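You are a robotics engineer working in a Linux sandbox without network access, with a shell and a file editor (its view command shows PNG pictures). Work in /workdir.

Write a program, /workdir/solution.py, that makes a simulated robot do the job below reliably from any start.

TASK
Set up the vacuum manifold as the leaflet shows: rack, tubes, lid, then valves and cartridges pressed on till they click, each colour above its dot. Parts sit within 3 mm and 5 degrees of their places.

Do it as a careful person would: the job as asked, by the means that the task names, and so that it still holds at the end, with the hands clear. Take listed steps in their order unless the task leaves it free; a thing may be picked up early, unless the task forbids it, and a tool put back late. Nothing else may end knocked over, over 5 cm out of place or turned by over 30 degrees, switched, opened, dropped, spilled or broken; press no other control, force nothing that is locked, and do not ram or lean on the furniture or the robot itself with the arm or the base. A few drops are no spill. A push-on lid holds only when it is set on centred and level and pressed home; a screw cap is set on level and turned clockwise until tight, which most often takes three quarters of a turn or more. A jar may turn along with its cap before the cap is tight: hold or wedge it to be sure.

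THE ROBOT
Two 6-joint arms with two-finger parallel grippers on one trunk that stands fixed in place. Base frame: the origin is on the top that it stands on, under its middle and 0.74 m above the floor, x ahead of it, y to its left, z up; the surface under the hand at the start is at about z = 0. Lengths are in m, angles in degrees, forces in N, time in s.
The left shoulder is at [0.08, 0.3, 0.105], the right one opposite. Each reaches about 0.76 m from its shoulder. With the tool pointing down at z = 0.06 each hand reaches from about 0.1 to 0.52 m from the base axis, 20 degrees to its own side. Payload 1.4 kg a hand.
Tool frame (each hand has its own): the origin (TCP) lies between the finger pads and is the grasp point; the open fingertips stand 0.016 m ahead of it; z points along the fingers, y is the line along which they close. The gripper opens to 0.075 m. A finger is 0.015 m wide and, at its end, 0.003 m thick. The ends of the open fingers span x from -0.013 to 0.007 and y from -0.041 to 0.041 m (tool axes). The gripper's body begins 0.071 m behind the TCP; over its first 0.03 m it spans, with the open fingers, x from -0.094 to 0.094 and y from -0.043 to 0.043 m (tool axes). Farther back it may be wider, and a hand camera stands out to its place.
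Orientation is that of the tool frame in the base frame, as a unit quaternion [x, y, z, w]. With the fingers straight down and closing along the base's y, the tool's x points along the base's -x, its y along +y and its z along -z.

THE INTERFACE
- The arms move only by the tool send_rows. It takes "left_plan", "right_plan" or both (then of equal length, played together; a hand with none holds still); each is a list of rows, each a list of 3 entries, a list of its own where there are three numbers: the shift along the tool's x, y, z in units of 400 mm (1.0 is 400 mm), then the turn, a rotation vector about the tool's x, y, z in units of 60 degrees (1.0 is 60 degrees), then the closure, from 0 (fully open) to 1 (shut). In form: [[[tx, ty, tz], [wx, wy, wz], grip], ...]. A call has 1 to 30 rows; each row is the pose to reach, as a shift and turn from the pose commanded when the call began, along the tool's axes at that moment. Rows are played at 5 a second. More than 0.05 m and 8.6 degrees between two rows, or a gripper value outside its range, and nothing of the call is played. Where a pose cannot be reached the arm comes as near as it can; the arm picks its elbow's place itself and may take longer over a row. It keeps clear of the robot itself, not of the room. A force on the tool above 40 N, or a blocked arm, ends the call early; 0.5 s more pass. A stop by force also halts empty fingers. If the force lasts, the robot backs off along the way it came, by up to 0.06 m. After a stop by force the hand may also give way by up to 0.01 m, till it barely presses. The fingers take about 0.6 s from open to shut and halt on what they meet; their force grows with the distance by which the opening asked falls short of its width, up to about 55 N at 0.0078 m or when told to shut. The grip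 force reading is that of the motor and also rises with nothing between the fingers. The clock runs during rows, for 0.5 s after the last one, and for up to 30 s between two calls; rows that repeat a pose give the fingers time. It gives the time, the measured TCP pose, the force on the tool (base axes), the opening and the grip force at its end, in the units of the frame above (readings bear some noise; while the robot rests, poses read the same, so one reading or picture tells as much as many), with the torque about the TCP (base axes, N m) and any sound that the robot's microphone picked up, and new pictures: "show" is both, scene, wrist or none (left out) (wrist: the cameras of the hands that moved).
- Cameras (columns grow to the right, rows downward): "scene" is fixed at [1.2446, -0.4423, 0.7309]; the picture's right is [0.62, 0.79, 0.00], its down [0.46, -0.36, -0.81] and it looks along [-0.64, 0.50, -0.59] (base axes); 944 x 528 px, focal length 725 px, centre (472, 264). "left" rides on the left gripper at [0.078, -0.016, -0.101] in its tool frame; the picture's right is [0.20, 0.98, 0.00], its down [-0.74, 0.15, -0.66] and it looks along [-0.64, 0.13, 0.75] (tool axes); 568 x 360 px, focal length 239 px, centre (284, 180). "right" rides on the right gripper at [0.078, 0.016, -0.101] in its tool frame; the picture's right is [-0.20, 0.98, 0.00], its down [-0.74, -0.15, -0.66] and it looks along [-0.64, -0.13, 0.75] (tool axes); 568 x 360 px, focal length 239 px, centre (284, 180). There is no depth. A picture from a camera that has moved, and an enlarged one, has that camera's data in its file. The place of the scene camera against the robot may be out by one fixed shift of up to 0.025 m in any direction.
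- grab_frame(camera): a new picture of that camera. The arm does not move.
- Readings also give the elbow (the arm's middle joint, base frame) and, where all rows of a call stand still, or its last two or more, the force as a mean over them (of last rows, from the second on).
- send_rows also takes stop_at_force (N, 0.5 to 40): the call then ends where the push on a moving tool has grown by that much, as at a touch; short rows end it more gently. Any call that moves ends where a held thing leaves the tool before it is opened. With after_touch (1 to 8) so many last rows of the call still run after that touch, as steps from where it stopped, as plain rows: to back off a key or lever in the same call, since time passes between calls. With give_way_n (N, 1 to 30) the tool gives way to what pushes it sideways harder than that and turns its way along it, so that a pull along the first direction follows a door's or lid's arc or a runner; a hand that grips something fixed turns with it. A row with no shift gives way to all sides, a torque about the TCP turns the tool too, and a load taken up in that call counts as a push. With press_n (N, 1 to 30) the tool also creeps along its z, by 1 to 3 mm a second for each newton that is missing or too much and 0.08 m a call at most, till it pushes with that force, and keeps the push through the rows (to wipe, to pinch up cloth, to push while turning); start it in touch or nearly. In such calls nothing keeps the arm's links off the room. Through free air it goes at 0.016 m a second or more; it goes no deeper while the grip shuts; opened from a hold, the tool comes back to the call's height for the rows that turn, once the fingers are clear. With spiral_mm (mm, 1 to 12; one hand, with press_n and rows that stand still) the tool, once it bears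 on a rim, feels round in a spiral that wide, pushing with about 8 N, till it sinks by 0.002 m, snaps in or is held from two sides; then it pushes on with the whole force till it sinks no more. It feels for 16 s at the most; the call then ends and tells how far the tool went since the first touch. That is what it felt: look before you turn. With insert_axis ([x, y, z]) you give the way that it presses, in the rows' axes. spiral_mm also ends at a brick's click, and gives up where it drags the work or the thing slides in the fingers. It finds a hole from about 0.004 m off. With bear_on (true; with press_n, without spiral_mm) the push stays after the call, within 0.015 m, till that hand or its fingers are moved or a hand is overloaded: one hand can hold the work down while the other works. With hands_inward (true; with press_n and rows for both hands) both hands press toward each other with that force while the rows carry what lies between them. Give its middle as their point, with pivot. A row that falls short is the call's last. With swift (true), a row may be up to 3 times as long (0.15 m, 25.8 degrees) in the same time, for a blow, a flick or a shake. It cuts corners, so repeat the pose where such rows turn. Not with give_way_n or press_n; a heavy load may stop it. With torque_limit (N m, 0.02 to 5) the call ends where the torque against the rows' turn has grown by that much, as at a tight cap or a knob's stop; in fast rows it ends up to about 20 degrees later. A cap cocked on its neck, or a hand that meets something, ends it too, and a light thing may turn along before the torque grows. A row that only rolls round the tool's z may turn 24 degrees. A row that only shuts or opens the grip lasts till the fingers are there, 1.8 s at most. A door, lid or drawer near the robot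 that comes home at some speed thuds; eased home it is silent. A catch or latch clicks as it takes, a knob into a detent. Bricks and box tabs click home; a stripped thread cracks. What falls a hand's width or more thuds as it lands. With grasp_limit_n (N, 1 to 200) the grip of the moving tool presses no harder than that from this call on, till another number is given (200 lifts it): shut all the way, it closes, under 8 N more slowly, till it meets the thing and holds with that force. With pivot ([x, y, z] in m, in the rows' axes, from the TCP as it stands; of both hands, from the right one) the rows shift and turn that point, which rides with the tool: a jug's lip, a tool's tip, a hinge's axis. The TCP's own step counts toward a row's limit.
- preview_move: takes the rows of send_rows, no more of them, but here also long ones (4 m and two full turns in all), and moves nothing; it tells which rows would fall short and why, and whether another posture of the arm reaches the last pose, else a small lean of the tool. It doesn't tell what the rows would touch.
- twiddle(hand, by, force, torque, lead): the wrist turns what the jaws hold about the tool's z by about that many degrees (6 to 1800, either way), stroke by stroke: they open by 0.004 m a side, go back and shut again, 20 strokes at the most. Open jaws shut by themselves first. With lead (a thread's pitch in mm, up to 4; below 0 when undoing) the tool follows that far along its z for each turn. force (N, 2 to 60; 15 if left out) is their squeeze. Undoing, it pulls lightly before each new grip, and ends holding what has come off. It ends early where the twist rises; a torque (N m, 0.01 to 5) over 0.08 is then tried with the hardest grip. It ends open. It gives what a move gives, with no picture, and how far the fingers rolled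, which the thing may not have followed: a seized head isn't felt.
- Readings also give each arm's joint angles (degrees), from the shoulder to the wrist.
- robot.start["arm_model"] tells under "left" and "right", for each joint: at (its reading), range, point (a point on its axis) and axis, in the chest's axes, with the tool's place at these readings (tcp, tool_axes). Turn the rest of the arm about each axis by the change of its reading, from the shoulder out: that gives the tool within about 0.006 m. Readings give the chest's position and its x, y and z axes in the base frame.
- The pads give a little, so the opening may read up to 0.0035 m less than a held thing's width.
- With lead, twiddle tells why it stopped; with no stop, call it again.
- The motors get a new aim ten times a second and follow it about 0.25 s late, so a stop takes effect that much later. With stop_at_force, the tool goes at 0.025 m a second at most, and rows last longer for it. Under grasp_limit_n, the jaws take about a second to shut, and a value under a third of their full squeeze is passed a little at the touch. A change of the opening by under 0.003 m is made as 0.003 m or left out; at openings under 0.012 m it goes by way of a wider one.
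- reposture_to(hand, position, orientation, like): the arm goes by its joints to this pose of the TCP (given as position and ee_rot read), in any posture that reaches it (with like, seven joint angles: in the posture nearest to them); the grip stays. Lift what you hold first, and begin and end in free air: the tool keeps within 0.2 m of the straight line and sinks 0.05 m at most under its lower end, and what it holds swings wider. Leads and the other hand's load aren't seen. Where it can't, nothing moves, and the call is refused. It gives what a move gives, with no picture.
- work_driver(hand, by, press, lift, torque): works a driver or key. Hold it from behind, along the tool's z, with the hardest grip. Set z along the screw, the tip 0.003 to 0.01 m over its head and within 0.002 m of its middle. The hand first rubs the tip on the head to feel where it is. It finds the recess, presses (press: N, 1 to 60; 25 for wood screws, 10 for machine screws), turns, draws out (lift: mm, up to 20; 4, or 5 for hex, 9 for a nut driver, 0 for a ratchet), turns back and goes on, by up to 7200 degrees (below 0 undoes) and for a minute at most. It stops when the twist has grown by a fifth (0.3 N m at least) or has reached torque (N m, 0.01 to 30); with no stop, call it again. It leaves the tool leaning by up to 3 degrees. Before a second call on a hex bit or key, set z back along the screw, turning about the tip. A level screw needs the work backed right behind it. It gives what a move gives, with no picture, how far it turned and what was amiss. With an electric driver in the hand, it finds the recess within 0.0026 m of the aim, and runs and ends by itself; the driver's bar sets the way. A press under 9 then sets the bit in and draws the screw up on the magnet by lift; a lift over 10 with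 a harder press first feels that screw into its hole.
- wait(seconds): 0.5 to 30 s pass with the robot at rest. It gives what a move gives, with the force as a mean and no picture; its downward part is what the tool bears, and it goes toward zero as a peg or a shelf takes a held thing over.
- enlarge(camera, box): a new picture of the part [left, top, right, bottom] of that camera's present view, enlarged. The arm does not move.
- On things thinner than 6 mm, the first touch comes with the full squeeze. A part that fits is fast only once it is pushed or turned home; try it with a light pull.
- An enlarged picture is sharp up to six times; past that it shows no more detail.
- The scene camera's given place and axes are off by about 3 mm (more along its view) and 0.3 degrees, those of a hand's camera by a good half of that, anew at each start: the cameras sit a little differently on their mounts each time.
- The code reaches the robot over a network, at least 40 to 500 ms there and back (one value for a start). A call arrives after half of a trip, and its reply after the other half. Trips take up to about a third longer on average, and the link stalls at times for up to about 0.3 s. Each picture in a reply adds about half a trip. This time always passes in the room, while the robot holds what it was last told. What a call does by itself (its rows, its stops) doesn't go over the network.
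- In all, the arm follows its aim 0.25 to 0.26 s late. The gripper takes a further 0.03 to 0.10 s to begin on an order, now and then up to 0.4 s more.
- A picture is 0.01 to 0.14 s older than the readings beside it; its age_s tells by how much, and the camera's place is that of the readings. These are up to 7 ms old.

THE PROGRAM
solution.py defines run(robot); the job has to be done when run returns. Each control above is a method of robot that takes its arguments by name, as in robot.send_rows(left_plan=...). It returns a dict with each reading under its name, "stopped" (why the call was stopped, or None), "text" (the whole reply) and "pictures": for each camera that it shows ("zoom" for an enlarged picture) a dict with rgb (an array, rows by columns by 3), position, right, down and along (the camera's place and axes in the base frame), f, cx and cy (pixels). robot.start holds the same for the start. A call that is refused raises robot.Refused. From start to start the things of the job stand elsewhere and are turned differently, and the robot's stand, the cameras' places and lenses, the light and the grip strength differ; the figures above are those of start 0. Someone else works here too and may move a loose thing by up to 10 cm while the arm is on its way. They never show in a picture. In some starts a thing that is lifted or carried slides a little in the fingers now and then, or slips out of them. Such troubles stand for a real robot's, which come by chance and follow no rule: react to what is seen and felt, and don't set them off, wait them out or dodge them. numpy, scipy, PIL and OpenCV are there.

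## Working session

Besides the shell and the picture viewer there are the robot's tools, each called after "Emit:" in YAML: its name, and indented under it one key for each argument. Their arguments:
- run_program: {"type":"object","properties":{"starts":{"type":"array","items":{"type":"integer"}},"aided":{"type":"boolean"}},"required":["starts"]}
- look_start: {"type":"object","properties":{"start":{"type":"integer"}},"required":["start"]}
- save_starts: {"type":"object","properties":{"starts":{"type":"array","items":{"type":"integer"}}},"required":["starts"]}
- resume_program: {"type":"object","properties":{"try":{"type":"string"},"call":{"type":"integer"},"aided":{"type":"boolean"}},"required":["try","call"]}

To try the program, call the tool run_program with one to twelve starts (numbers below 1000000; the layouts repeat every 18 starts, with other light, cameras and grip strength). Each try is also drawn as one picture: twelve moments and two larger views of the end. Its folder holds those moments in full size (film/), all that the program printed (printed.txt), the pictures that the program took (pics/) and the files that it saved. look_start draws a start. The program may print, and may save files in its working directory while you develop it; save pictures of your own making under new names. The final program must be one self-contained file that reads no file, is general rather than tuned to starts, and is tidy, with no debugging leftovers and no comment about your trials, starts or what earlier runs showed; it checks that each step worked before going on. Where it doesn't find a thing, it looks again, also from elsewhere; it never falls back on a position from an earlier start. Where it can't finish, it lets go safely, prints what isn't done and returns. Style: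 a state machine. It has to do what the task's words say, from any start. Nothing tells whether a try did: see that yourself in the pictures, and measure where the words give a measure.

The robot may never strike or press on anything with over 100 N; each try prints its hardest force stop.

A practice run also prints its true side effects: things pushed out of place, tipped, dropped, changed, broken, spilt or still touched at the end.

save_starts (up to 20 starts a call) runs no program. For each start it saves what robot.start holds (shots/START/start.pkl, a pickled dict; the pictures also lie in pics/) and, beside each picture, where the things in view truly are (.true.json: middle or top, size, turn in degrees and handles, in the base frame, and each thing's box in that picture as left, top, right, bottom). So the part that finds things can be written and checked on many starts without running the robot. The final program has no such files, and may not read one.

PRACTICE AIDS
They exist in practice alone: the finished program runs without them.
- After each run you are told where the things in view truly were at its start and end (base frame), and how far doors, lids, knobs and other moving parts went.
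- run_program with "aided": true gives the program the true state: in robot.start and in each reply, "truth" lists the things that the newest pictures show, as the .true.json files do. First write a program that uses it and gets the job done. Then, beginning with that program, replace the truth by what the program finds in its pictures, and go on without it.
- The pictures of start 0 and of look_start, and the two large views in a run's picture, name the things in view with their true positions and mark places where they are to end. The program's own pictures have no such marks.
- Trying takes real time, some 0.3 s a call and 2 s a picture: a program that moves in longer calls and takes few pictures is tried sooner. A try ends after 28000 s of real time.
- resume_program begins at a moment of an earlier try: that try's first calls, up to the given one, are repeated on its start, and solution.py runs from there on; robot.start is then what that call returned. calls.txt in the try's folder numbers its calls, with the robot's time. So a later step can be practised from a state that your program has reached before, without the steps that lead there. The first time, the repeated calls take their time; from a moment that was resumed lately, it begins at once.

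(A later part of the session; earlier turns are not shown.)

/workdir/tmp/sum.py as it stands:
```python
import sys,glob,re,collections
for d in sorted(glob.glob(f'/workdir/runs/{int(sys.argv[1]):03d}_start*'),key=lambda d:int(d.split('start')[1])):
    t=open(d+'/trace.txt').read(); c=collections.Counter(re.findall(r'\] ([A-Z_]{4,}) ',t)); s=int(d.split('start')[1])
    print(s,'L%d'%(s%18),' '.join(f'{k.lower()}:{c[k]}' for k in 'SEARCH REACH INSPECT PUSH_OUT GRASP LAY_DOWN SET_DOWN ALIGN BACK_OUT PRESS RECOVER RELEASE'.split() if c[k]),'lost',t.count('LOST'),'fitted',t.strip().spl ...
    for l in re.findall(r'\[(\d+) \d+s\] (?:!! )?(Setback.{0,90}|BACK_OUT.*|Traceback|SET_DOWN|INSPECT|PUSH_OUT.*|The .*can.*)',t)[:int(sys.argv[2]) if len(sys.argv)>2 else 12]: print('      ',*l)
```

```bash
cd /workdir; cat src/60_plan.py
```

```text
# ---------------------------------------------------------------------------------------------
# Free space and paths
# ---------------------------------------------------------------------------------------------

def probe(solids, spacings_mm, margin_mm=None):
    """Points on solids, each with the distance that it has to keep; by default that grows from the fingertip."""
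    points = np.vstack([skin_points([solid], spacing * MM) for solid, spacing in zip(solids, spacings_mm)])
    margins = 0.8 * MM + 0.035 * norm(points - 18 * MM * UP) if margin_mm is None else np.full(len(points), margin_mm * MM)
    return points.astype(np.float32), margins.astype(np.float32)


FINGER_PROBES = {side: probe(solids, (5, 11, 14)) for side, solids in FINGER_SHAPES.items()}
HAND_PROBES = {hand: probe(solids, (17, 19, 11)) for hand, solids in HAND_SHAPES.items()}
CAMERA_PROBE = probe(CAMERA_SHAPE, (12,), 5)
LINK_PROBES = {k: probe(LINK_SHAPES[k], itertools.repeat(32), 10) for k in (2, 3)}
GRAZE = -2 * MM
ROOMY = 16 * MM


def joint_margin(joints):
    """Distance to the nearest end of a joint's range, or to a stretched elbow; negative out of reach."""
    to_ends = np.minimum(joints - JOINT_LOW, JOINT_HIGH - joints).min(-1)
    return np.nan_to_num(np.minimum(to_ends, 0.4 * (joints[..., 2] - STRETCHED)), nan=-1.0)


class Room:
    """Distances to a set of shapes: coarse ones from a lattice, and exact ones where it matters.
    With some leeway, the tapering ends of the fingers may brush against the shapes."""

    CELL, FAR = 10 * MM, 50 * MM
    LOW, HIGH = np.array([-0.35, -0.8, -0.05]), np.array([1.1, 0.8, 0.75])

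    def __init__(self, world, shapes, leeway=0.0):
        self.world, self.leeway = world, leeway
        self.shapes = shapes + [world.arm_shapes(hand)[0] for hand in SIDES]
        axes = [np.arange(low, high, self.CELL) for low, high in zip(self.LOW, self.HIGH)]
        self.field = np.tile(np.minimum(axes[2], self.FAR).astype(np.float32), (len(axes[0]), len(axes[1]), 1))
        for _, pose, solids in self.shapes:
            for solid in (solid for solid in solids if solid.hard):
                corners = carry(pose, solid.corners)
                ends = zip(corners.min(0) - self.FAR, corners.max(0) + self.FAR)
                window = tuple(slice(*np.searchsorted(axis, end)) for axis, end in zip(axes, ends))
                points = np.stack(grid(*[axis[part] for axis, part in zip(axes, window)]), -1)
                block = self.field[window]
                np.minimum(block, solid.distance(carry(inverse(pose), points)).reshape(block.shape), out=block)

    def least_gap(self, probes, enough):
        """For each pose of the probes, each given as (poses, points, margins): the least room to spare."""
        least, slack = np.full(len(probes[0][0]), enough), 0.87 * self.CELL
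        for poses, points, margins in probes:
            alive = np.flatnonzero(least > 3 * GRAZE)
            for part in np.array_split(alive, len(alive) * len(points) // 200000 + 1):
                placed = carry(poses[part].astype(np.float32), points)
                cells = (placed / self.CELL + np.float32(0.5 - self.LOW / self.CELL)).astype(np.int32)
                gaps = self.field.flat[np.ravel_multi_index(np.moveaxis(cells, -1, 0), self.field.shape, "clip")] - margins
                bound = least[part] = np.minimum(least[part], gaps.min(1) + slack)
                row, column = np.nonzero((gaps - slack < bound[:, None]) & (bound[:, None] > 3 * GRAZE))
                if len(row):
                    exact = distances(self.shapes, placed[row, column], enough + margins.max())
                    np.minimum.at(least, part[row], exact - margins[column])
        return least

    def clearance(self, hand, joints, opening, enough, held=None):
        """The room that an arm has to spare at each of some postures; exact up to `enough`."""
        links = self.world.arms[hand].links(joints)
        tool = links[-1] @ self.world.hands[hand].local
        probes = [(tool @ self.world.cameras[hand].local, *CAMERA_PROBE), (tool, *HAND_PROBES[hand])]
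        probes += [(tool @ shift(y=side * opening / 2), points, margins - np.minimum(self.leeway, np.abs(points[:, 1]) / 2))
                   for side, (points, margins) in FINGER_PROBES.items()]
        probes += [(links[k], *points) for k, points in LINK_PROBES.items()]
        if held:
            probes.append((tool @ held.local, held.skin, 0.03 * norm(carry(held.local, held.skin))))
        return self.least_gap(probes, enough)


def travel(first, second):
    """About how far an arm's parts move between postures."""
    return norm((second - first) * (0.5, 0.5, 0.4, 0.25, 0.2, 0.12))


def find_path(world, hand, goal, random):
    """Postures that lead from the present one to a goal, straight in the joints; None if there are none."""
    held, opening = world.held_by(hand), world.openings[hand]
    room = Room(world, world.obstacles(held) + world.arm_shapes(other(hand)))
    ends = np.array([world.arms[hand].joints(), goal])
    at_ends = room.clearance(hand, ends, opening, ROOMY, held)

    def free(joints):
        needed = (at_ends + 0.1 * travel(ends, joints[:, None])).min(1)
        return room.clearance(hand, joints, opening, ROOMY, held) > np.minimum(needed, ROOMY) - 1.5 * MM

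    def passable(first, second):
        return free(np.linspace(first, second, int(travel(first, second) / (8 * MM)) + 2)).all()

    if passable(*ends):
        return [goal]
    tools = world.tool_at(hand, ends)
    back, up = grid((0, 0.05, 0.12), (0.02, 0.06, 0.12, 0.2))
    offsets = up[:, None, None] * UP - back[:, None, None] * unit((tools[:, :3, 3] - SHOULDER[hand]) * (1, 1, 0))
    raised = world.joints_for(hand, shift(*np.moveaxis(offsets, -1, 0)) @ tools).reshape(-1, 6)
    drawn = ends[0] + random.integers(3, size=(90, 1)) / 2 * (ends[1] - ends[0])
    drawn += random.normal((0, -20, 0, -5, 0, 0), (15, 15, 20, 25, 20, 20), drawn.shape) * DEG * random.uniform(0.2, 1.3, (90, 1))
    vias = np.vstack([raised, drawn])
    vias = vias[joint_margin(vias) > 3 * DEG]
    nodes = np.vstack([ends, vias[free(vias)]])
    lengths, checked = travel(nodes[:, None], nodes) + 0.08, set()
    while len(checked) < 400:
        before = dijkstra(lengths, indices=1, return_predecessors=True)[1]
        if before[0] < 0:
            break
        route = [0]
        while route[-1] != 1:
            route.append(before[route[-1]])
        for leg in itertools.pairwise(route):
            if leg not in checked and not passable(*nodes[list(leg)]):
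                lengths[leg] = lengths[leg[::-1]] = np.inf
            checked.add(leg)
        if np.isfinite(lengths[route[:-1], route[1:]]).all():
            return list(nodes[route[1:]])
    return None


# ---------------------------------------------------------------------------------------------
# Grasps
# ---------------------------------------------------------------------------------------------

STIFFNESS = np.array([80.0, 80.0, 80.0, 10.0, 10.0, 10.0])
PUSH_FITS = ("valve", "cartridge")
FULL_PUSH = 26.0
ENTRY = {"rack": 126 * MM, "tube": 120 * MM, "lid": 42 * MM, "valve": 22 * MM, "cartridge": 22 * MM}
LIFT = 52 * MM
STAND_OFF = 45 * MM
REGRASP_COST = 2.0
FORK = 6 * MM

Grips = collections.namedtuple("Grips", "tools widths costs")
Stance = collections.namedtuple("Stance", "hand pose tool width opening way lift cost stroke", defaults=[np.zeros(3)])


def risk(clearance):
    return 2 * np.exp(-np.maximum(clearance, 2 * GRAZE) / (1.5 * MM))


def untwisted(thing, pose):
    """The pose with a round part's turn about its own axis, which means nothing, set by a rule."""
    if not thing.colour:
        return pose
    heading, lean = np.arctan2(pose[1, 2], pose[0, 2]), lean_of(pose)
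    spin = -heading * np.sign(np.cos(lean)) if np.sin(lean) < 0.5 else 0.0
    return flat(*pose[:3, 3], heading) @ turn(1, lean) @ turn(2, spin)


def spins_of(thing, pose):
    """The turns about its own axis that leave a thing as it is."""
    if not thing.colour:
        return np.array([0.0, np.pi])[:2 if thing.kind == "rack" else 1]
    if np.sin(lean_of(pose)) < 0.5:
        return np.arange(0, 360, 10) * DEG
    return np.add.outer((0, 180), (0, -6, 6, -11, 11, -17, 17, -25, 25)).ravel() * DEG


def grips_on(world, hand, thing):
    """Poses of the tool in a thing's frame at which the pads, and nothing else, touch it."""
    slants = (0, 20, 35, 42, 48, 54, 60, 67, 75, 82, 90)
    if thing.colour:
        slants += (105, 120, 135, 160, 180, -20, -40, -60, -90, -120)
    spots = {  # heading, place along the heading, height, width, cost
        "rack": [(heading, 0, z, width, cost) for heading, width, cost in ((0, 12, 0), (90, 16, 0.2)) for z in (84, 91)],
        "lid": [(heading, x, 46.5, 28, -x / 50) for heading in (0, 180) for x in (0, -20, -40)],
        "tube": [(0, 0, 93, 16, 0), (0, 0, 84, 16, 0), (0, 0, 55, 16, 0.5)],
        "valve": [(0, 0, 20, 16, 0), (0, 0, 24, 16, 0.2), (0, 0, 1.2, 4.4, 2)],
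        "cartridge": [(0, 0, 26, 15.5, 0), (0, 0, 42, 15.5, 0.1), (0, 0, 56, 15.5, 0.3), (0, 0, 1.2, 4.4, 1)]}[thing.kind]
    spot, slant, depth = grid(np.arange(len(spots)), slants, (5, 11, 13))
    heading, along, height, width, cost = np.array(spots)[spot].T
    tools = (turn(2, heading * DEG) @ shift(along * MM, 0, height * MM) @ turn(1, np.pi - slant * DEG)
             @ shift(2 * MM, 0, -depth * MM))
    aloft = shift(z=1.0)
    shape, placed = [(thing, aloft, thing.solids)], aloft @ tools
    fits = distances(shape, carry(placed @ shift(y=(width / 2 + 2) * MM), FINGER_PROBES[1][0])).min(1) > 1.2 * MM
    fits &= distances(shape, carry(placed, HAND_PROBES[hand][0])).min(1) > 6 * MM
    fits &= distances(shape, carry(placed @ world.cameras[hand].local, CAMERA_PROBE[0])).min(1) > 8 * MM
    return Grips(tools[fits], width[fits] * MM, (cost + np.interp(depth, (5, 11, 13), (0, 0.2, 0.6)))[fits])


class Stances:
    """The ways in which a hand can hold a thing at some poses, come and go; each with a cost."""

    def __init__(self, room, hand, poses, spins, grips, lifts, spare, push=0.0, gaps_mm=(9, 5.5, 3)):
        self.room, self.hand, self.poses, self.grips, self.spare = room, hand, poses, grips, spare
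        pose, grip, spin = grid(np.arange(len(poses)), np.arange(len(grips.tools)), spins)
        tool = poses[pose] @ turn(2, spin) @ grips.tools[grip]
        joints, lift = room.world.joints_for(hand, tool), np.broadcast_to(lifts, len(poses))[pose]
        margin = np.minimum(joint_margin(joints), joint_margin(room.world.joints_for(hand, shift(z=lift) @ tool)))
        cost = grips.costs[grip] / 2 + np.exp(-margin / (10 * DEG)) + 2 * tool[:, 2, 1] ** 2 + 0.1 * norm(joints[:, 4:]) ** 2
        if push:
            give = force_torques(joint_twists(hand, joints), tool[:, :3, 3], -push * UP) / STIFFNESS
            margin, cost = np.minimum(margin, joint_margin(joints + give) + spare), cost + 2 * np.abs(give[:, 4])
        self.columns = dict(pose=pose, grip=grip, spin=spin, tool=tool, joints=joints, lift=lift, cost=cost,
                            width=grips.widths[grip], stroke=np.zeros((len(cost), 3)))
        self.keep((margin > spare) & (tool[:, 2, 2] < 0.1))
        self.keep(self.gap_at(np.zeros(3), self["width"] + 4 * MM, 0.0) > GRAZE)
        self.keep(self.gap_at(self["lift"][:, None] / 2 * UP, self["width"] + 8 * MM, 0.0) > GRAZE)
        self.choose_openings(np.array(gaps_mm) * MM)
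        self.choose_ways()

    def __getitem__(self, name):
        return self.columns[name]

    def keep(self, rows):
        self.columns = {name: column[rows] for name, column in self.columns.items()}

    def gap_at(self, offset, opening, enough, rows=slice(None)):
        """The room to spare with the tools shifted; very little where that is out of reach."""
        joints = self.room.world.joints_for(self.hand, shift(*offset.T) @ self["tool"][rows])
        gaps, reached = np.full(len(joints), -1.0), joint_margin(joints) > self.spare / 2
        gaps[reached] = self.room.clearance(self.hand, joints[reached], opening[reached], enough)
        return gaps

    def choose_openings(self, gaps):
        risks = np.array([risk(self.gap_at(4 * MM * UP, self["width"] + 2 * gap, 4 * MM)) + risk(gap) for gap in gaps])
        self.columns.update(opening=self["width"] + 2 * gaps[risks.argmin(0)], cost=self["cost"] + risks.min(0))

    def choose_ways(self):
        """The open hand comes and goes from above or, where that is tight, more along its fingers."""
        way, least = np.zeros((len(self["cost"]), 3)), np.full(len(self["cost"]), -1.0)
        for share in (0.0, 0.5, 0.9):
            rows = np.flatnonzero(least < 2.9 * MM)
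            offset = STAND_OFF * unit((1 - share) * UP - share * self["tool"][rows, :3, 2])
            gaps = np.min([self.gap_at(part * offset, self["opening"][rows], 3 * MM, rows) for part in (0.3, 0.65, 1)], 0)
            better = gaps > least[rows]
            way[rows[better]], least[rows[better]] = offset[better], gaps[better]
        self.columns.update(way=way, cost=self["cost"] + risk(least) - risk(3 * MM))
        self.keep(least > GRAZE)

    def add_strokes(self, room, strokes, costs):
        """Before it goes, the hand makes a stroke along each pose's x, through a room that lacks what it pushes."""
        self.room = room
        self.columns.update(stroke=(strokes[:, None] * self.poses[:, :3, 0])[self["pose"]], cost=self["cost"] + costs[self["pose"]])
        self.keep(np.argsort(self["cost"])[:600])
        offsets = [part * self["stroke"] for part in np.linspace(0, 1, 12)]
        offsets += [self["stroke"] + part * self["way"] for part in (0.5, 1)]
        gaps = np.min([self.gap_at(offset, self["opening"], 4 * MM) for offset in offsets], 0)
        self["cost"][:] += risk(gaps)
        self.keep(gaps > GRAZE)

    def least_by(self, name, extra=0.0):
        """The least cost for each pose or for each grip."""
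        out = np.full(len(self.poses if name == "pose" else self.grips.tools), np.inf)
        np.minimum.at(out, self[name], self["cost"] + extra)
        return out

    def best(self, extra=0.0):
        """The cheapest stance, in a list that is empty if there is none."""
        costs = self["cost"] + extra
        return [Stance(self.hand, self.poses[self["pose"][k]] @ turn(2, self["spin"][k]),
                       *[self[name][k] for name in ("tool", "width", "opening", "way", "lift")], costs[k], self["stroke"][k])
                for k in np.argsort(costs)[:1] if np.isfinite(costs[k])]


def cheapest(stances):
    return min(stances, key=lambda stance: stance.cost, default=None)


class Errand:
    """How to get a thing to its seat.  Where no one grip serves at both ends, the thing is laid down
    on the bench between, and taken anew by either hand."""

    SPARE = 6 * DEG

    def __init__(self, world, thing, random):
        self.world, self.thing, self.random = world, thing, random
        self.grips = {hand: grips_on(world, hand, thing) for hand in SIDES}
        self.seating = {hand: self.at_seat(hand, self.grips[hand], self.SPARE).least_by("grip") for hand in SIDES}

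    def at_seat(self, hand, grips, spare):
        """Stances at the seat.  What goes down into the tank may be let go a little above it, and the fingers
        need room to follow a push fit a little beyond it."""
        thing = self.thing
        holder, seat = seat_on(self.world, thing)
        seat = untwisted(thing, holder.pose() @ seat)
        beyond = 3.3 * spare / self.SPARE * (thing.kind in PUSH_FITS)
        drops = np.array([0, 6, 12, 20, 30, 42] if thing.kind in ("rack", "tube") else [-beyond]) * MM
        room = Room(self.world, self.world.obstacles(thing) + [(thing, seat, thing.solids)])
        stances = Stances(room, hand, shift(z=drops) @ seat, spins_of(thing, seat), grips, ENTRY[thing.kind] - drops,
                          spare, FULL_PUSH * (thing.kind in PUSH_FITS))
        view_from_below = np.maximum(stances["tool"][:, 2, 2] + 0.5, 0) * (thing.kind in PUSH_FITS)
        stances["cost"][:] += 50 * (drops - drops[0])[stances["pose"]] + 1.2 * view_from_below
        return stances

    def resting_poses(self, room):
        """Free places on the bench.  The lid may also lie across the tank, where a hand can take it from low down."""
        thing, count = self.thing, 3000
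        poses = flat(*self.random.uniform((0.1, -0.28), (0.6, 0.36), (count, 2)).T, 0.0,
                     self.random.uniform(-np.pi, np.pi, count))
        poses = poses @ turn(1, STEADY_LEANS[thing.kind][1] if thing.colour else 0.0)
        poses[:, 2, 3] -= carry(poses[0], thing.skin)[:, 2].min()
        outline = carry(poses, thing.corners)
        standing = room.field[:, :, np.searchsorted(np.arange(room.LOW[2], 1, room.CELL), 0.005):][..., :12] < 6 * MM
        open_bench = ndimage.distance_transform_edt(~standing.any(2), room.CELL)
        spots = carry(poses, thinned(thing.skin, 80))[..., :2]
        free = open_bench[tuple(np.moveaxis(np.rint((spots - room.LOW[:2]) / room.CELL).astype(int), -1, 0))].min(1)
        good = (free > (45 if thing.colour else 22) * MM) & (outline[..., 1].min(1) > WORK_AREA[0, 1] + (0.08 if thing.colour else 0.02))
        poses = poses[good][:150 if thing.colour else 400]
        if thing.kind == "lid" and self.world.tank.known:
            x, way, yaw = grid((-0.03, 0.0, 0.03), (-1, 1), np.arange(70, 111, 10) * DEG)
            poses = np.concatenate([poses, self.world.tank.pose() @ flat(x, 0.0, TANK_RIM - LID_SEAT, way * yaw)])
        return poses

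    def rests(self):
        """Resting poses, the cost from each of them to the seat, and that from each grip by way of them."""
        room = Room(self.world, self.world.obstacles(self.thing))
        poses = self.resting_poses(room)
        stances = {hand: self.at_rest(room, hand, poses, self.grips[hand], self.SPARE) for hand in SIDES}
        onward, fall_risk = self.seating, 12 * poses[:, 2, 3] + 5 * np.maximum(WORK_AREA[0, 1] + 0.2 - poses[:, 1, 3], 0)
        for _ in range(3):
            values = np.min([s.least_by("pose", onward[hand][s["grip"]]) for hand, s in stances.items()], 0)
            values += REGRASP_COST + fall_risk
            onward = {hand: np.minimum(self.seating[hand], s.least_by("grip", values[s["pose"]]))
                      for hand, s in stances.items()}
        return poses, values, onward

    def at_rest(self, room, hand, poses, grips, spare):
        return Stances(room, hand, poses, (0.0, np.pi)[:1 + (self.thing.kind != "lid")], grips, LIFT / 2, spare, gaps_mm=(9,))

    def pick_up(self, shuffle=0.0, leeway=0.0):
        """The stance for taking the thing where it is, or None.  With `shuffle`, another than the best may come;
        with `leeway`, the fingers may brush against what is around, and close a little off centre."""
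        thing, pose = self.thing, untwisted(self.thing, self.thing.pose())
        room, lowest = Room(self.world, self.world.obstacles(), leeway), carry(pose, thing.skin)[:, 2].min()
        lift = max(TANK_RIM + 12 * MM - lowest, LIFT / 2) if over_tank(self.world.tank, thing.middle()) else LIFT
        poses = pose @ shift(y=np.array([0, -1.4, 1.4] if leeway else [0]) * MM)
        stances = [Stances(room, hand, poses, spins_of(thing, pose), self.grips[hand], lift, self.SPARE) for hand in SIDES]

        def best(onward):
            return cheapest(stance for s in stances for stance in s.best(
                onward[s.hand][s["grip"]] + 0.5 * (s["pose"] > 0) + shuffle * self.random.random(len(s["grip"]))))

        direct = best(self.seating)
        return direct if direct and direct.cost < REGRASP_COST + 1.2 else best(self.rests[2])

    def push_out(self, shuffle=0.0, leeway=0.0):
        """The stance for pushing the thing, with the fingers nearly shut, to where it is easy to take; or None."""
        thing, world, pose = self.thing, self.world, untwisted(self.thing, self.thing.pose())
        room, around = (Room(world, world.obstacles(without), leeway) for without in (None, thing))
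        skin, strokes = carry(pose, thing.skin), np.arange(0, 0.25, 0.01)
        lines = flat(*thing.middle()[:2], skin[:, 2].min(), yaw_of(world.stand.pose()) + np.arange(0, 360, 15) * DEG)
        ends = lines[:, None] @ shift(strokes) @ inverse(lines)[:, None] @ pose
        gaps = distances(around.shapes, carry(ends, thing.skin) + 3 * MM * UP).min(-1)
        free = np.logical_and.accumulate((gaps > min(gaps[0, 0], 0) + GRAZE) & in_work_area(ends[..., :3, 3]), 1)
        stances = [self.at_rest(around, hand, ends[free], self.grips[hand], self.SPARE) for hand in SIDES]
        costs = np.full(free.shape, np.inf)
        costs[free] = np.min([s.least_by("pose", self.rests[2][s.hand][s["grip"]]) for s in stances], 0)
        costs = np.maximum(costs[:, 2:], costs[:, :-2]) + 8 * strokes[2:] + REGRASP_COST
        seen = carry(inverse(lines), skin)
        rears = np.where(np.abs(seen[..., 1]) < 8 * MM, seen[..., 0], 0).min(1)
        line, back, side, up = grid(np.flatnonzero(np.isfinite(costs).any(1)), (0.011, 0.022), np.linspace(-0.007, 0.007, 5), (0.004, 0.011))
        starts = lines[line] @ shift(rears[line] - back, side, up)
        slant, roll = grid(np.array([-20, 0, 25, 45]) * DEG, np.array([0, -25, 25]) * DEG)
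        forks = Grips(turn(1, np.pi - slant) @ turn(0, roll) @ shift(2 * MM, 0, -18 * MM), 0 * slant, 0 * slant)
        found = []
        for hand in SIDES:
            stances = Stances(room, hand, starts, np.arange(0, 360, 30) * DEG, forks, LIFT, self.SPARE, gaps_mm=(FORK / 2 / MM,))
            stances.add_strokes(around, strokes[2:][costs.argmin(1)][line] + back - 5 * MM, costs.min(1)[line] + 80 * (np.abs(side) + up))
            found += stances.best(shuffle * self.random.random(len(stances["cost"])))
        return cheapest(found)

    def first_move(self, failures, inspections):
        """The stance for taking the thing or, if that is risky or has failed, for pushing it out.
        A stance may be the tighter the more often the thing has been inspected."""
        options = min(0.5 * failures, 2), min(inspections + 1, 6) // 2 * 1.5 * MM
        stance = self.pick_up(*options)
        if not stance or stance.cost + failures > 7:
            push = self.push_out(*options)
            stance = push if push and (not stance or push.cost < stance.cost + failures) else stance
        return stance if stance and stance.cost < 9 + 7 * inspections else None

    def put_down(self, hand, seat_open=True):
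        """With the thing in a hand: the next stance or None, and whether that is at the seat."""
        thing, world = self.thing, self.world
        grip = Grips(inverse(thing.local)[None], np.array([world.openings[hand] + 1.5 * MM]), np.zeros(1))
        direct = cheapest(self.at_seat(hand, grip, self.SPARE / 2).best()) if seat_open else None
        if direct and direct.cost < REGRASP_COST + 1.2:
            return direct, True
        poses, values, _ = self.rests
        rise, rest = grid(np.array([0, 3, 8]) * MM, np.arange(len(poses)))
        stances = self.at_rest(Room(world, world.obstacles(thing)), hand, shift(z=rise) @ poses[rest], grip, self.SPARE / 2)
        aside = cheapest(stances.best((np.minimum(values, 50)[rest] + 300 * rise)[stances["pose"]]))
        return (direct, True) if direct and (not aside or direct.cost < aside.cost + 1) else (aside, False)
```

```bash
cd /workdir/tmp; cat tr.sh; python3 sum.py 18; sh tr.sh 18_37 0 200 | cut -c1-260
```

```text
# usage: tr.sh 16_7 A B
d=/workdir/runs/$(printf %03d ${1%_*})_start${1#*_}
awk -F'[][ ]' -v a=$2 -v b=$3 '$2>=a&&$2<=b' $d/trace.txt | grep -vE "${4:-zzz}|\] (CHOOSE|VERIFY|RECOVER|SURVEY|ALIGN)" | sed 's/ [0-9]*s\]/]/; s/  */ /g; s/(the readings.*//; s/; the commanded.*//' | cut -c1-210
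36 L0 search:1 reach:20 grasp:19 lay_down:5 align:14 press:8 release:14 lost 0 fitted 14 [605 1306s  real 2662 cpu 207
37 L1 search:14 reach:31 inspect:3 grasp:20 lay_down:4 align:14 press:8 recover:2 release:14 lost 18 fitted 14 [759 1680s  real 3138 cpu 355
       106 Setback: the fingers missed the blue tube
       171 INSPECT
       184 INSPECT
       490 Setback: the fingers don't get to the yellow valve
       490 INSPECT
38 L2 search:1 reach:20 grasp:20 lay_down:6 align:14 press:8 release:14 lost 0 fitted 14 [630 1383s  real 2827 cpu 196
39 L3 search:2 reach:20 grasp:19 lay_down:4 align:14 press:8 recover:1 release:14 lost 0 fitted 14 [608 1554s  real 2939 cpu 197
       237 Setback: the left arm stopped in row 8 (left hand): the held thing left the tool; the commanded p
41 L5 search:2 reach:18 grasp:18 lay_down:4 align:14 press:8 release:14 lost 1 fitted 14 [568 1204s  real 2508 cpu 185
44 L8 search:4 reach:21 grasp:20 lay_down:4 align:14 press:8 recover:2 release:14 lost 2 fitted 14 [631 1440s  real 2755 cpu 227
       53 Setback: the left arm stopped in row 10 (left hand): the held thing left the tool; the commanded 
       67 Setback: the left arm stopped in row 6 (left hand): the held thing left the tool; the commanded p
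52 L16 search:3 reach:18 grasp:18 lay_down:4 align:14 press:8 release:14 lost 2 fitted 14 [589 1249s  real 2570 cpu 206
68 L14 search:2 reach:17 grasp:16 lay_down:1 align:15 back_out:1 press:8 recover:1 release:14 lost 0 fitted 14 [544 1139s  real 2303 cpu 184
       224 BACK_OUT  off [-5.5  1.1 23.2 -0.4  2.2  1. ] 
       260 Setback: the left arm stopped in row 26 (left hand): the held thing left the tool; the commanded 
[5] look 0.9s left hand [0. 0. 0.] 
[9] look 10.0s left hand [-1.8 -1. -5.7] 
[15] look 4.6s left hand [ 2.7 -4.7 0.9] stand@bench [295.5 16.3 23. ] l0.0 y179.9; tank@bench [596.1 -3.5 62. ] l0.0 y-6.1; lid@bench [554.2 357.2 30.8] l6.3 y-1.0; rack@bench [521.5 129.4 55.8] l0.2 y-2.3; le
[23] look 1.1s left hand [ 4.7 3. -9.7] 
[29] look 1.4s left hand [-0.9 -0. 0.2] 
[35] look 1.2s left hand [ 3.1 3.9 -2.8] stand@bench [289.4 18.3 23. ] l0.0 y179.9; tank@bench [590.1 -1.4 62. ] l0.0 y-6.0; lid@bench [547.9 359. 31.2] l6.3 y-0.9; rack@bench [514.8 130.7 57.4] l0.1 y-2.4; lea
[35] SEARCH 
[44] look 19.4s left hand [ 2.3 0.1 -0.3] red cartridge@bench [ 347.1 -118.7 8.8] l87.3 y-157.7; yellow cartridge@stand [262.9 18. 45. ] l0.3 y166.0; green cartridge@stand [314.8 17.9 44.6] l0.2 y171.3; blue ca
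[44] SEARCH 
[51] look 7.8s left hand [ 0.1 1. -0.1] green tube@bench [395.1 151.7 7.8] l90.0 y-109.8;
[51] REACH rack 
[55] look 1.7s left hand [1.7 0.4 0.7] 
[55] GRASP rack@bench [514. 130.1 57.6] l0.4 y-2.7 left slant 54 at [-5.2 0. 92.3] open 30 cost 0.9 q [-26. 13. 110. 5. -18. -14.] 
[56] settle 0.6 in 1
[59] settle 1.3 in 2
[61] CARRY w 13.3 
[66] look 0.6s left hand [-0.5 -1. 2.4] inhand [-0.4 -0. -0.3 -0.3 0.4 0.1];
[71] settle 2.9 in 4
[74] look 0.5s left hand [ 0.2 -1.4 2.2] inhand [-0.1 -0. -0.3 0. 0.1 -0. ];
[77] settle 0.7 in 3
[77] INSERT off [ -0.3 -0.5 117. 0. -0.2 -0.1] 
[82] look 0.7s left hand [ 0.7 0.4 -1.8] inhand [ 0.1 -0. 0.1 -0. -0. -0.1];
[85] settle 1.3 in 3
[85] RELEASE off [ 0.8 -0.7 1.9 0.8 -0.2 0.1] 
[91] look 2.9s left hand [ 0.3 -0.9 -0. ] 
[91] SEARCH 
[98] look 10.3s left hand [ 2.6 0.2 -2.1] yellow tube@bench [210.9 81.9 7.8] l90.0 y91.3; blue tube@bench [263.9 80.9 7.8] l90.1 y85.2;
[98] REACH blue tube 
[102] look 3.0s left hand [-0.1 -0.8 0.2] LOST green tube;
[102] GRASP blue tube@bench [263.9 81.2 7.8] l90.1 y85.2 left slant 67 at [-12.7 0. 96.2] open 34 cost 2.8 q [ -18. -7. 145. 32. 21. -104.] 
[102] settle 0.9 in 0
[105] settle 2.6 in 2
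[106] !! Setback: the fingers missed the blue tube
[109] SEARCH 
[116] look 9.8s left hand [ 1.3 0.4 -0.1] green tube@bench [393.4 153.5 7.8] l89.9 y-109.2; blue tube@bench [269.9 155.2 7.8] l90.0 y-94.1;
[116] REACH blue tube 
[120] look 4.0s left hand [1.2 0.1 0.7] LOST yellow tube; LOST blue tube;
[120] SEARCH 
[128] look 9.4s left hand [ 0.9 0.1 -0.1] blue tube@bench [269.4 155.1 7.8] l89.9 y-93.5; red valve@bench [322.1 109.8 22.5] l0.1 y104.8;
[128] SEARCH 
[135] look 3.6s left hand [-0.4 -0. 0. ] 
[135] REACH blue tube 
[139] look 3.1s left hand [ 0.6 -0.5 0.3] LOST blue tube; LOST red valve;
[139] SEARCH 
[147] look 7.2s left hand [ 0.7 -0. -0.2] blue tube@bench [272.5 154.8 7.8] l90.0 y-99.6; red valve@bench [323.6 109.9 22.5] l0.2 y109.1;
[147] REACH blue tube 
[151] look 2.5s left hand [ 0.2 -0.2 -0. ] LOST blue tube; LOST red valve;
[151] SEARCH 
[159] look 7.2s left hand [ 0.3 -0.1 -0.1] blue tube@bench [268.9 155.2 7.8] l89.9 y-93.0; red valve@bench [323.6 109.9 22.5] l0.3 y114.2;
[159] REACH blue tube 
[163] look 2.7s left hand [ 0.4 -0.2 0. ] LOST blue tube; LOST red valve;
[163] SEARCH 
[171] look 6.8s left hand [ 0.6 -0. 0. ] blue tube@bench [259.9 83.6 3.7] l90.7 y79.8; red valve@bench [323.6 109.9 22.5] l0.4 y118.3;
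[171] REACH blue tube 
[171] INSPECT 
[175] look 2.6s left hand [ 0.3 0.4 -0. ] LOST green tube; LOST blue tube; LOST red valve;
[175] SEARCH 
[184] look 8.0s left hand [ 1. 1.3 -0.1] green tube@bench [394.8 153.2 7.8] l89.8 y-112.0; blue tube@bench [260.4 83.9 3.7] l90.7 y80.2; red valve@bench [323.8 110.3 22.5] l0.5 y120.9;
[184] REACH blue tube 
[184] INSPECT 
[189] look 2.5s left hand [ 0.2 -0.7 -0. ] 
[189] REACH green tube 
[193] look 2.4s left hand [-1.7 -1.6 0.4] LOST green tube; LOST blue tube;
[193] SEARCH 
```

```bash
cd /workdir/tmp; sh tr.sh 18_37 193 760 "settle|look .* inhand|press|RELEASE|INSERT|SET_ON|PRESS" | cut -c1-230; grep -m3 "look" ../runs/018_start37/trace.txt | cut -c1-50; grep "^\[44" ../runs/018_start37/trace.txt | tr ';' '\n'; cat lg.py; cat ob.py
```

```text
[193] look 2.4s left hand [-1.7 -1.6 0.4] LOST green tube; LOST blue tube;
[193] SEARCH 
[201] look 10.5s left hand [ 0.4 0.1 -0.2] stand@bench [299.6 23.7 23. ] l0.0 y-3.1; yellow tube@stand [224.7 90.1 58.3] l0.1 y-128.1; green tube@bench [408.5 133.8 30.6] l57.4 y-117.0; blue tube@stand [276.7 8
[201] REACH green tube 
[206] look 2.1s left hand [0.4 0.6 0.1] LOST green tube; LOST red valve;
[206] SEARCH 
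[214] look 5.1s left hand [ 0.6 0.5 -0.3] red tube@stand [331.2 86.1 58.3] l2.0 y29.4; green tube@bench [408.4 133.7 30.5] l57.1 y-116.9; red valve@stand [270. -36.5 27.1] l0.6 y146.3;
[214] REACH green tube 
[219] look 1.8s left hand [ 0.9 0.2 -0.3] LOST green tube;
[219] SEARCH 
[227] look 4.0s left hand [ 0.3 0.4 -0.1] green tube@bench [408.5 133.8 30.3] l57.3 y-116.9;
[227] REACH green tube 
[231] look 1.3s left hand [0.7 0.2 0. ] LOST green tube;
[231] SEARCH 
[239] look 2.2s left hand [0.4 0.7 0. ] green tube@stand [382.1 83.9 58.2] l1.7 y58.4;
[239] REACH green tube 
[243] look 0.9s left hand [-0.3 0.4 -0.8] 
[243] GRASP green tube@stand [382.2 84. 58.3] l1.9 y56.3 left slant 60 at [-10.5 0. 96.8] open 34 cost 0.8 q [-34. -13. 140. -6. -2. -4.] 
[247] CARRY w 15.0 
[271] look 1.3s left hand [-0. -0.3 -0.1] 
[271] REACH yellow tube 
[275] look 1.6s left hand [-1. -0.4 -0.1] 
[275] GRASP yellow tube@stand [225.1 89.9 58.2] l0.4 y-153.2 left slant 54 at [-5.2 -0. 94.3] open 34 cost 0.7 q [-53. -43. 151. 18. -2. -2.] 
[280] CARRY w 15.3 
[302] look 1.7s left hand [-0.5 -0.7 -0.8] 
[302] REACH red tube 
[306] look 1.2s left hand [-0.2 -0.7 -0. ] 
[306] GRASP red tube@stand [331.2 86.3 58.4] l1.9 y18.7 left slant 48 at [-5.1 0. 94.9] open 34 cost 0.9 q [-36. -15. 133. 16. 5. 1.] 
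[310] CARRY w 15.0 
[327] look 2.3s left hand [-0.1 -1. 0.2] 
[327] REACH blue tube 
[333] look 1.0s right hand [-0.5 0.8 -0.7] 
[333] GRASP blue tube@stand [277.5 87.8 57.8] l0.8 y81.4 right slant 67 at [-10.9 -0. 95.5] open 34 cost 1.5 q [ 56. -0. 135. -20. -14. -4.] 
[338] CARRY w 15.0 
[359] look 1.5s right hand [-0.6 0.8 -0.9] 
[359] REACH lid 
[363] look 1.3s left hand [ 0.6 -1.2 -1.3] 
[363] GRASP lid@bench [545.7 360.9 30.8] l6.2 y-0.9 left slant 60 at [-10.5 0. 50.3] open 46 cost 0.7 q [ 13. 16. 123. -18. 15. 2.] 
[367] CARRY w 27.9 
[394] look 3.3s left hand [0.8 0.2 0.9] 
[394] REACH blue valve 
[400] look 1.2s right hand [-0.2 0.3 0.4] 
[400] GRASP blue valve@bench [148.8 144.4 14.3] l0.9 y-72.5 right slant 54 at [-10.1 0. 24.8] open 34 cost 4.5 q [ 81. 13. 130. -17. 8. 8.] 
[404] CARRY w 15.0 
[406] LAY_DOWN 
[412] REACH blue valve 
[415] look 1.8s right hand [ 0.5 -0.4 -0.2] 
[415] GRASP blue valve@bench [ 143.3 -106.5 7.8] l90.1 y-39.3 right slant 60 at [-10.5 -0. 23.8] open 34 cost 1.4 q [ 31. 4. 139. 50. -29. 67.] 
[419] CARRY w 15.0 
[436] send_rows TEXT ['heard: snap'] None
[442] look 2.4s right hand [0.2 2.9 1. ] 
[442] REACH green valve 
[448] look 3.2s left hand [-0.6 0. -1.6] 
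[448] GRASP green valve@bench [239.7 -97.9 14.9] l5.0 y-61.6 left slant 54 at [-5.2 -0. 25.3] open 34 cost 0.7 q [-67. 12. 127. -8. -5. -6.] 
[454] CARRY w 14.6 
[474] send_rows TEXT ['heard: snap'] None
[480] look 2.6s left hand [-0.8 0.2 0.1] 
[480] REACH yellow valve 
[486] look 1.1s left hand [ 0.2 -0.5 -0.1] 
[486] GRASP yellow valve@bench [ 393.8 -119.5 7.7] l90.1 y-135.5 left slant 82 at [-13.2 -0. 19.8] open 22 cost 3.4 q [-60. 52. 57. 57. -11. 75.] 
[490] !! Setback: the fingers don't get to the yellow valve
[490] INSPECT 
[495] look 2.4s left hand [ 0. 0.1 -0. ] red cartridge@bench [ 357.5 -131.2 8.8] l87.6 y-140.8; yellow valve@bench [ 437.3 -164.6 7.8] l90.0 y-137.7;
[495] REACH yellow valve 
[498] look 1.5s right hand [ 0.3 -0.9 -0.1] 
[498] GRASP yellow valve@bench [ 438.1 -164.3 7.8] l89.9 y-138.7 right slant -60 at [10.3 0. 32.2] open 34 cost 4.5 q [ 16. 15. 116. 23. -12. -22.] 
[504] CARRY w 15.0 
[505] LAY_DOWN 
[511] REACH yellow valve 
[518] look 1.2s left hand [ 0.1 -0.8 0.2] 
[518] GRASP yellow valve@bench [122. 131.6 7.8] l90.0 y-97.9 left slant 82 at [-11.2 -0. 23.6] open 34 cost 1.5 q [-78. 3. 128. 56. -2. 20.] 
[523] CARRY w 15.0 
[540] send_rows TEXT ['heard: snap'] None
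[546] look 3.5s left hand [ 0.4 1.1 -1.1] 
[546] REACH red valve 
[551] look 2.6s left hand [ 0.5 -0.3 0. ] 
[551] GRASP red valve@stand [270.8 -36.3 26.7] l0.6 y63.7 left slant 54 at [-5.2 -0. 25.3] open 34 cost 0.7 q [-71. 7. 130. 2. -37. -37.] 
[555] CARRY w 14.6 
[570] send_rows TEXT ['heard: snap'] None
[576] look 2.7s left hand [0.1 0.1 0.6] 
[576] REACH blue cartridge 
[580] look 1.1s left hand [0.6 0.9 0. ] 
[580] GRASP blue cartridge@bench [256.1 224. 8.8] l87.3 y-158.1 left slant 60 at [-10.5 -0. 29.8] open 34 cost 2.0 q [-51. -22. 157. 37. -25. 109.] 
[583] CARRY w 14.3 
[603] send_rows TEXT ['heard: snap'] None
[609] look 2.2s left hand [-0.1 -0.5 -0.5] 
[609] REACH green cartridge 
[615] look 1.0s right hand [ 0.1 -1. -0.2] 
[615] GRASP green cartridge@stand [325.5 22.1 44.1] l0.5 y87.2 right slant -40 at [ 5.5 0. 51.7] open 34 cost 4.5 q [ 30. 26. 105. 42. -40. 104.] 
[621] CARRY w 14.3 
[623] LAY_DOWN 
[629] REACH green cartridge 
[635] look 1.2s left hand [ 0.2 -0.3 0.2] green cartridge@bench [219. 241.1 8.3] l87.2 y-122.8;
[635] REACH green cartridge 
[638] look 1.1s left hand [-0.5 -0.8 0. ] 
[638] GRASP green cartridge@bench [218.7 241.2 8.3] l87.1 y-122.7 left slant 60 at [-10.5 -0. 29.8] open 34 cost 1.2 q [-56. -7. 147. 52. -24. 65.] 
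[642] CARRY w 14.3 
[660] send_rows TEXT ['heard: snap'] None
[666] look 4.2s left hand [ 0.4 -1.2 0.9] 
[666] REACH yellow cartridge 
[671] look 1.4s right hand [ 0.3 -1. -0.7] 
[671] GRASP yellow cartridge@stand [273.6 24.9 44.5] l0.2 y146.6 right slant -40 at [ 5.5 0. 51.7] open 34 cost 4.2 q [ 79. 25. 105. 49. 39. -92.] 
[676] CARRY w 13.9 
[678] LAY_DOWN 
[684] REACH yellow cartridge 
[690] look 1.4s left hand [ 0.1 -0.3 -0.1] 
[690] GRASP yellow cartridge@bench [202. 218.7 8.3] l87.2 y-127.0 left slant 60 at [-10.5 0. 29.8] open 34 cost 1.1 q [-65. -5. 145. 54. -23. 59.] 
[694] CARRY w 14.3 
[708] send_rows TEXT ['heard: snap'] None
[714] look 3.7s left hand [0.7 0.4 0.3] 
[714] REACH red cartridge 
[721] look 1.1s left hand [ 0.2 0.3 -0.3] 
[721] GRASP red cartridge@bench [ 357. -131.3 8.8] l87.5 y-141.5 left slant 82 at [-13.2 0. 25.8] open 26 cost 2.1 q [-61. 53. 53. 64. -6. 80.] 
[728] CARRY w 14.3 
[744] send_rows TEXT ['heard: snap'] None
[750] look 3.4s left hand [-0.1 0.4 -0.1] 
[750] REVIEW 
[757] look 6.9s left hand [0.3 0.3 0.1] 
[757] LEAVE 
[759] !! The manifold is set up.
[759] END ['lid', 'rack', 'red tube', 'yellow tube', 'green tube', 'blue tube', 'red cartridge', 'yellow cartridge', 'green cartridge', 'blue cartridge', 'red valve', 'yellow valve', 'green valve', 'blue valve'
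[5 14s]   look 0.9s left hand [0. 0. 0.] 
[9 14s]   look 10.0s left hand [-1.8 -1.  -5.7] 
[15 33s]   look 4.6s left hand [ 2.7 -4.7  0.9]  s
[44 102s]   look 19.4s left hand [ 2.3  0.1 -0.3]  red cartridge@bench [ 347.1 -118.7    8.8] l87.3 y-157.7
 yellow cartridge@stand [262.9  18.   45. ] l0.3 y166.0
 green cartridge@stand [314.8  17.9  44.6] l0.2 y171.3
 blue cartridge@bench [256.3 221.6   8.8] l87.3 y-157.9
 red valve@bench [323.9 112.7  22.5] l0.0 y135.4
 yellow valve@bench [ 394.6 -121.5    7.8] l90.0 y-132.1
 green valve@bench [ 241.5 -100.    14.5] l0.2 y-85.8
 blue valve@bench [149.8 141.7  14.5] l0.1 y-74.5

[44 102s] CHOOSE   (real 216 cpu 44)
[44 102s] SEARCH   
[442 989s]   look 2.4s right hand [0.2 2.9 1. ] 
[442 989s] CHOOSE   (real 1839 cpu 263)
[442 989s] REACH green valve  
[448 1010s]   look 3.2s left hand [-0.6  0.  -1.6] 
[448 1010s] GRASP  green valve@bench [239.7 -97.9  14.9] l5.0 y-61.6 left slant 54 at [-5.2 -0.  25.3] open 34 cost 0.7 q [-67.  12. 127.  -8.  -5.  -6.] 
[449 1015s]   settle 0.9 in 1
import pickle,sys,glob
import numpy as np
np.set_printoptions(precision=1,suppress=True,linewidth=200)
def log(run):
    a,b=run.split('_'); f=open(f'/workdir/runs/{int(a):03d}_start{b}/log.stream','rb'); L=[]
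    while True:
        try: L.append(pickle.load(f))
        except Exception: return L
if __name__=='__main__':
    L=log(sys.argv[1]); names=sys.argv[4:]
    for e in L[int(sys.argv[2]):int(sys.argv[3])+1]:
        r=e['r']; T={t['name']:t for t in r.get('truth') or []}
        print(e['n'],e['name'],[k for k in e['kw'] if k!='box'],r.get('heard'),r.get('stopped'),[ (n,np.array(T[k]['centre'])*1000,T[k].get('tilt')) for n in names for k in T if k.startswith(n.split()[0]) and k.endswith(n.split()[-1])])
import sys; sys.path.insert(0,'/workdir/dev')
from util import *
import wrap as W
def rundir(run): return sorted(glob.glob(f'/workdir/runs/{run.split("_")[0].zfill(3)}_start{run.split("_")[1]}'))[0]
def get(run,n):
    w,src,sought,*a=W.load(f'{rundir(run)}/snap/o{n}.pkl')
    views=[View(c,dict(p,rgb=cv2.imdecode(p['rgb'],1)),b) for c,p,b in src]
    w.args=a
    return w,views,sought
def model(w,v,width=420):
    k=v.size[0]/width; c,r=np.arange(width)*k,np.arange(int(v.size[1]/k))*k
    h=Hits(w.shapes(v.camera),v.pose[:3,3],v.rays(np.stack(grid(c,r),-1)))
    return np.ascontiguousarray(np.clip(h.colours(),0,255).reshape(len(c),len(r),3).transpose(1,0,2)[...,::-1].astype(np.uint8))
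def verbose():
    oc=Finder.candidates
    def cand(self,th,*a):
        c=oc(self,th,*a); print(' cand',th.name,*['%.2f %s %.0f;'%(m,(carry(P,th.centre)*1000).round(),lean_of(P)/DEG) for m,_,P in c[:4]]); return c
    Finder.candidates=cand
if __name__=='__main__':
    ims=[]; flags=[a for a in sys.argv[1:] if a[0]=='-']
    if '-v' in flags: verbose()
    for a in sys.argv[1:]:
        if a[0]=='-': continue
        run,ns=a.split(':')
        for n in ns.split(','):
            w,views,sought=get(run,n); before={t:(t.known,t.middle(),t.local) for t in w.everything}; t0=time.time()
            if '-p' in flags: w.aim(views)
            else: print('found',[t.name for t in observe(w,views,sought,*w.args)],'sure',{t.name:round(t.sureness) for t in w.everything if t.sureness})
            print(run,n,'%.1fs'%(time.time()-t0),[('LOST '+t.name) if not t.known else W.show(t)+(' %s'%W.tw(t.local@inverse(l)) if w.in_hand(t) else '') for t,(k,m,l) in before.items() if (k or t.known) and (k!=t.known or norm(t.middle()-m)>.003 or w.in_hand(t) or t in sought)])
            if '-q' in flags: continue
            for v in views:
                ims.append(draw(w,v,600/v.size[0]))
                if '-m' in flags: ims.append(model(w,v,600))
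    if ims: mont(ims,'/workdir/tmp/m.png',2 if '-m' in flags else 3)
```

```bash
cd /workdir/tmp; ls ../runs/018_start37 | head -30; ls ../runs/018_start37/film; du -sh ../runs; df -h /workdir | tail -1
```

```text
calls.txt
film
film.png
log.stream
pics
printed.txt
snap
solution.py
trace.txt
00_0s.png
01_52s.png
02_139s.png
03_213s.png
04_309s.png
05_509s.png
06_583s.png
07_755s.png
08_930s.png
09_1147s.png
10_1575s.png
11_1680s.png
12G	../runs
/dev/vda        252G   13G   69G  16% /
```

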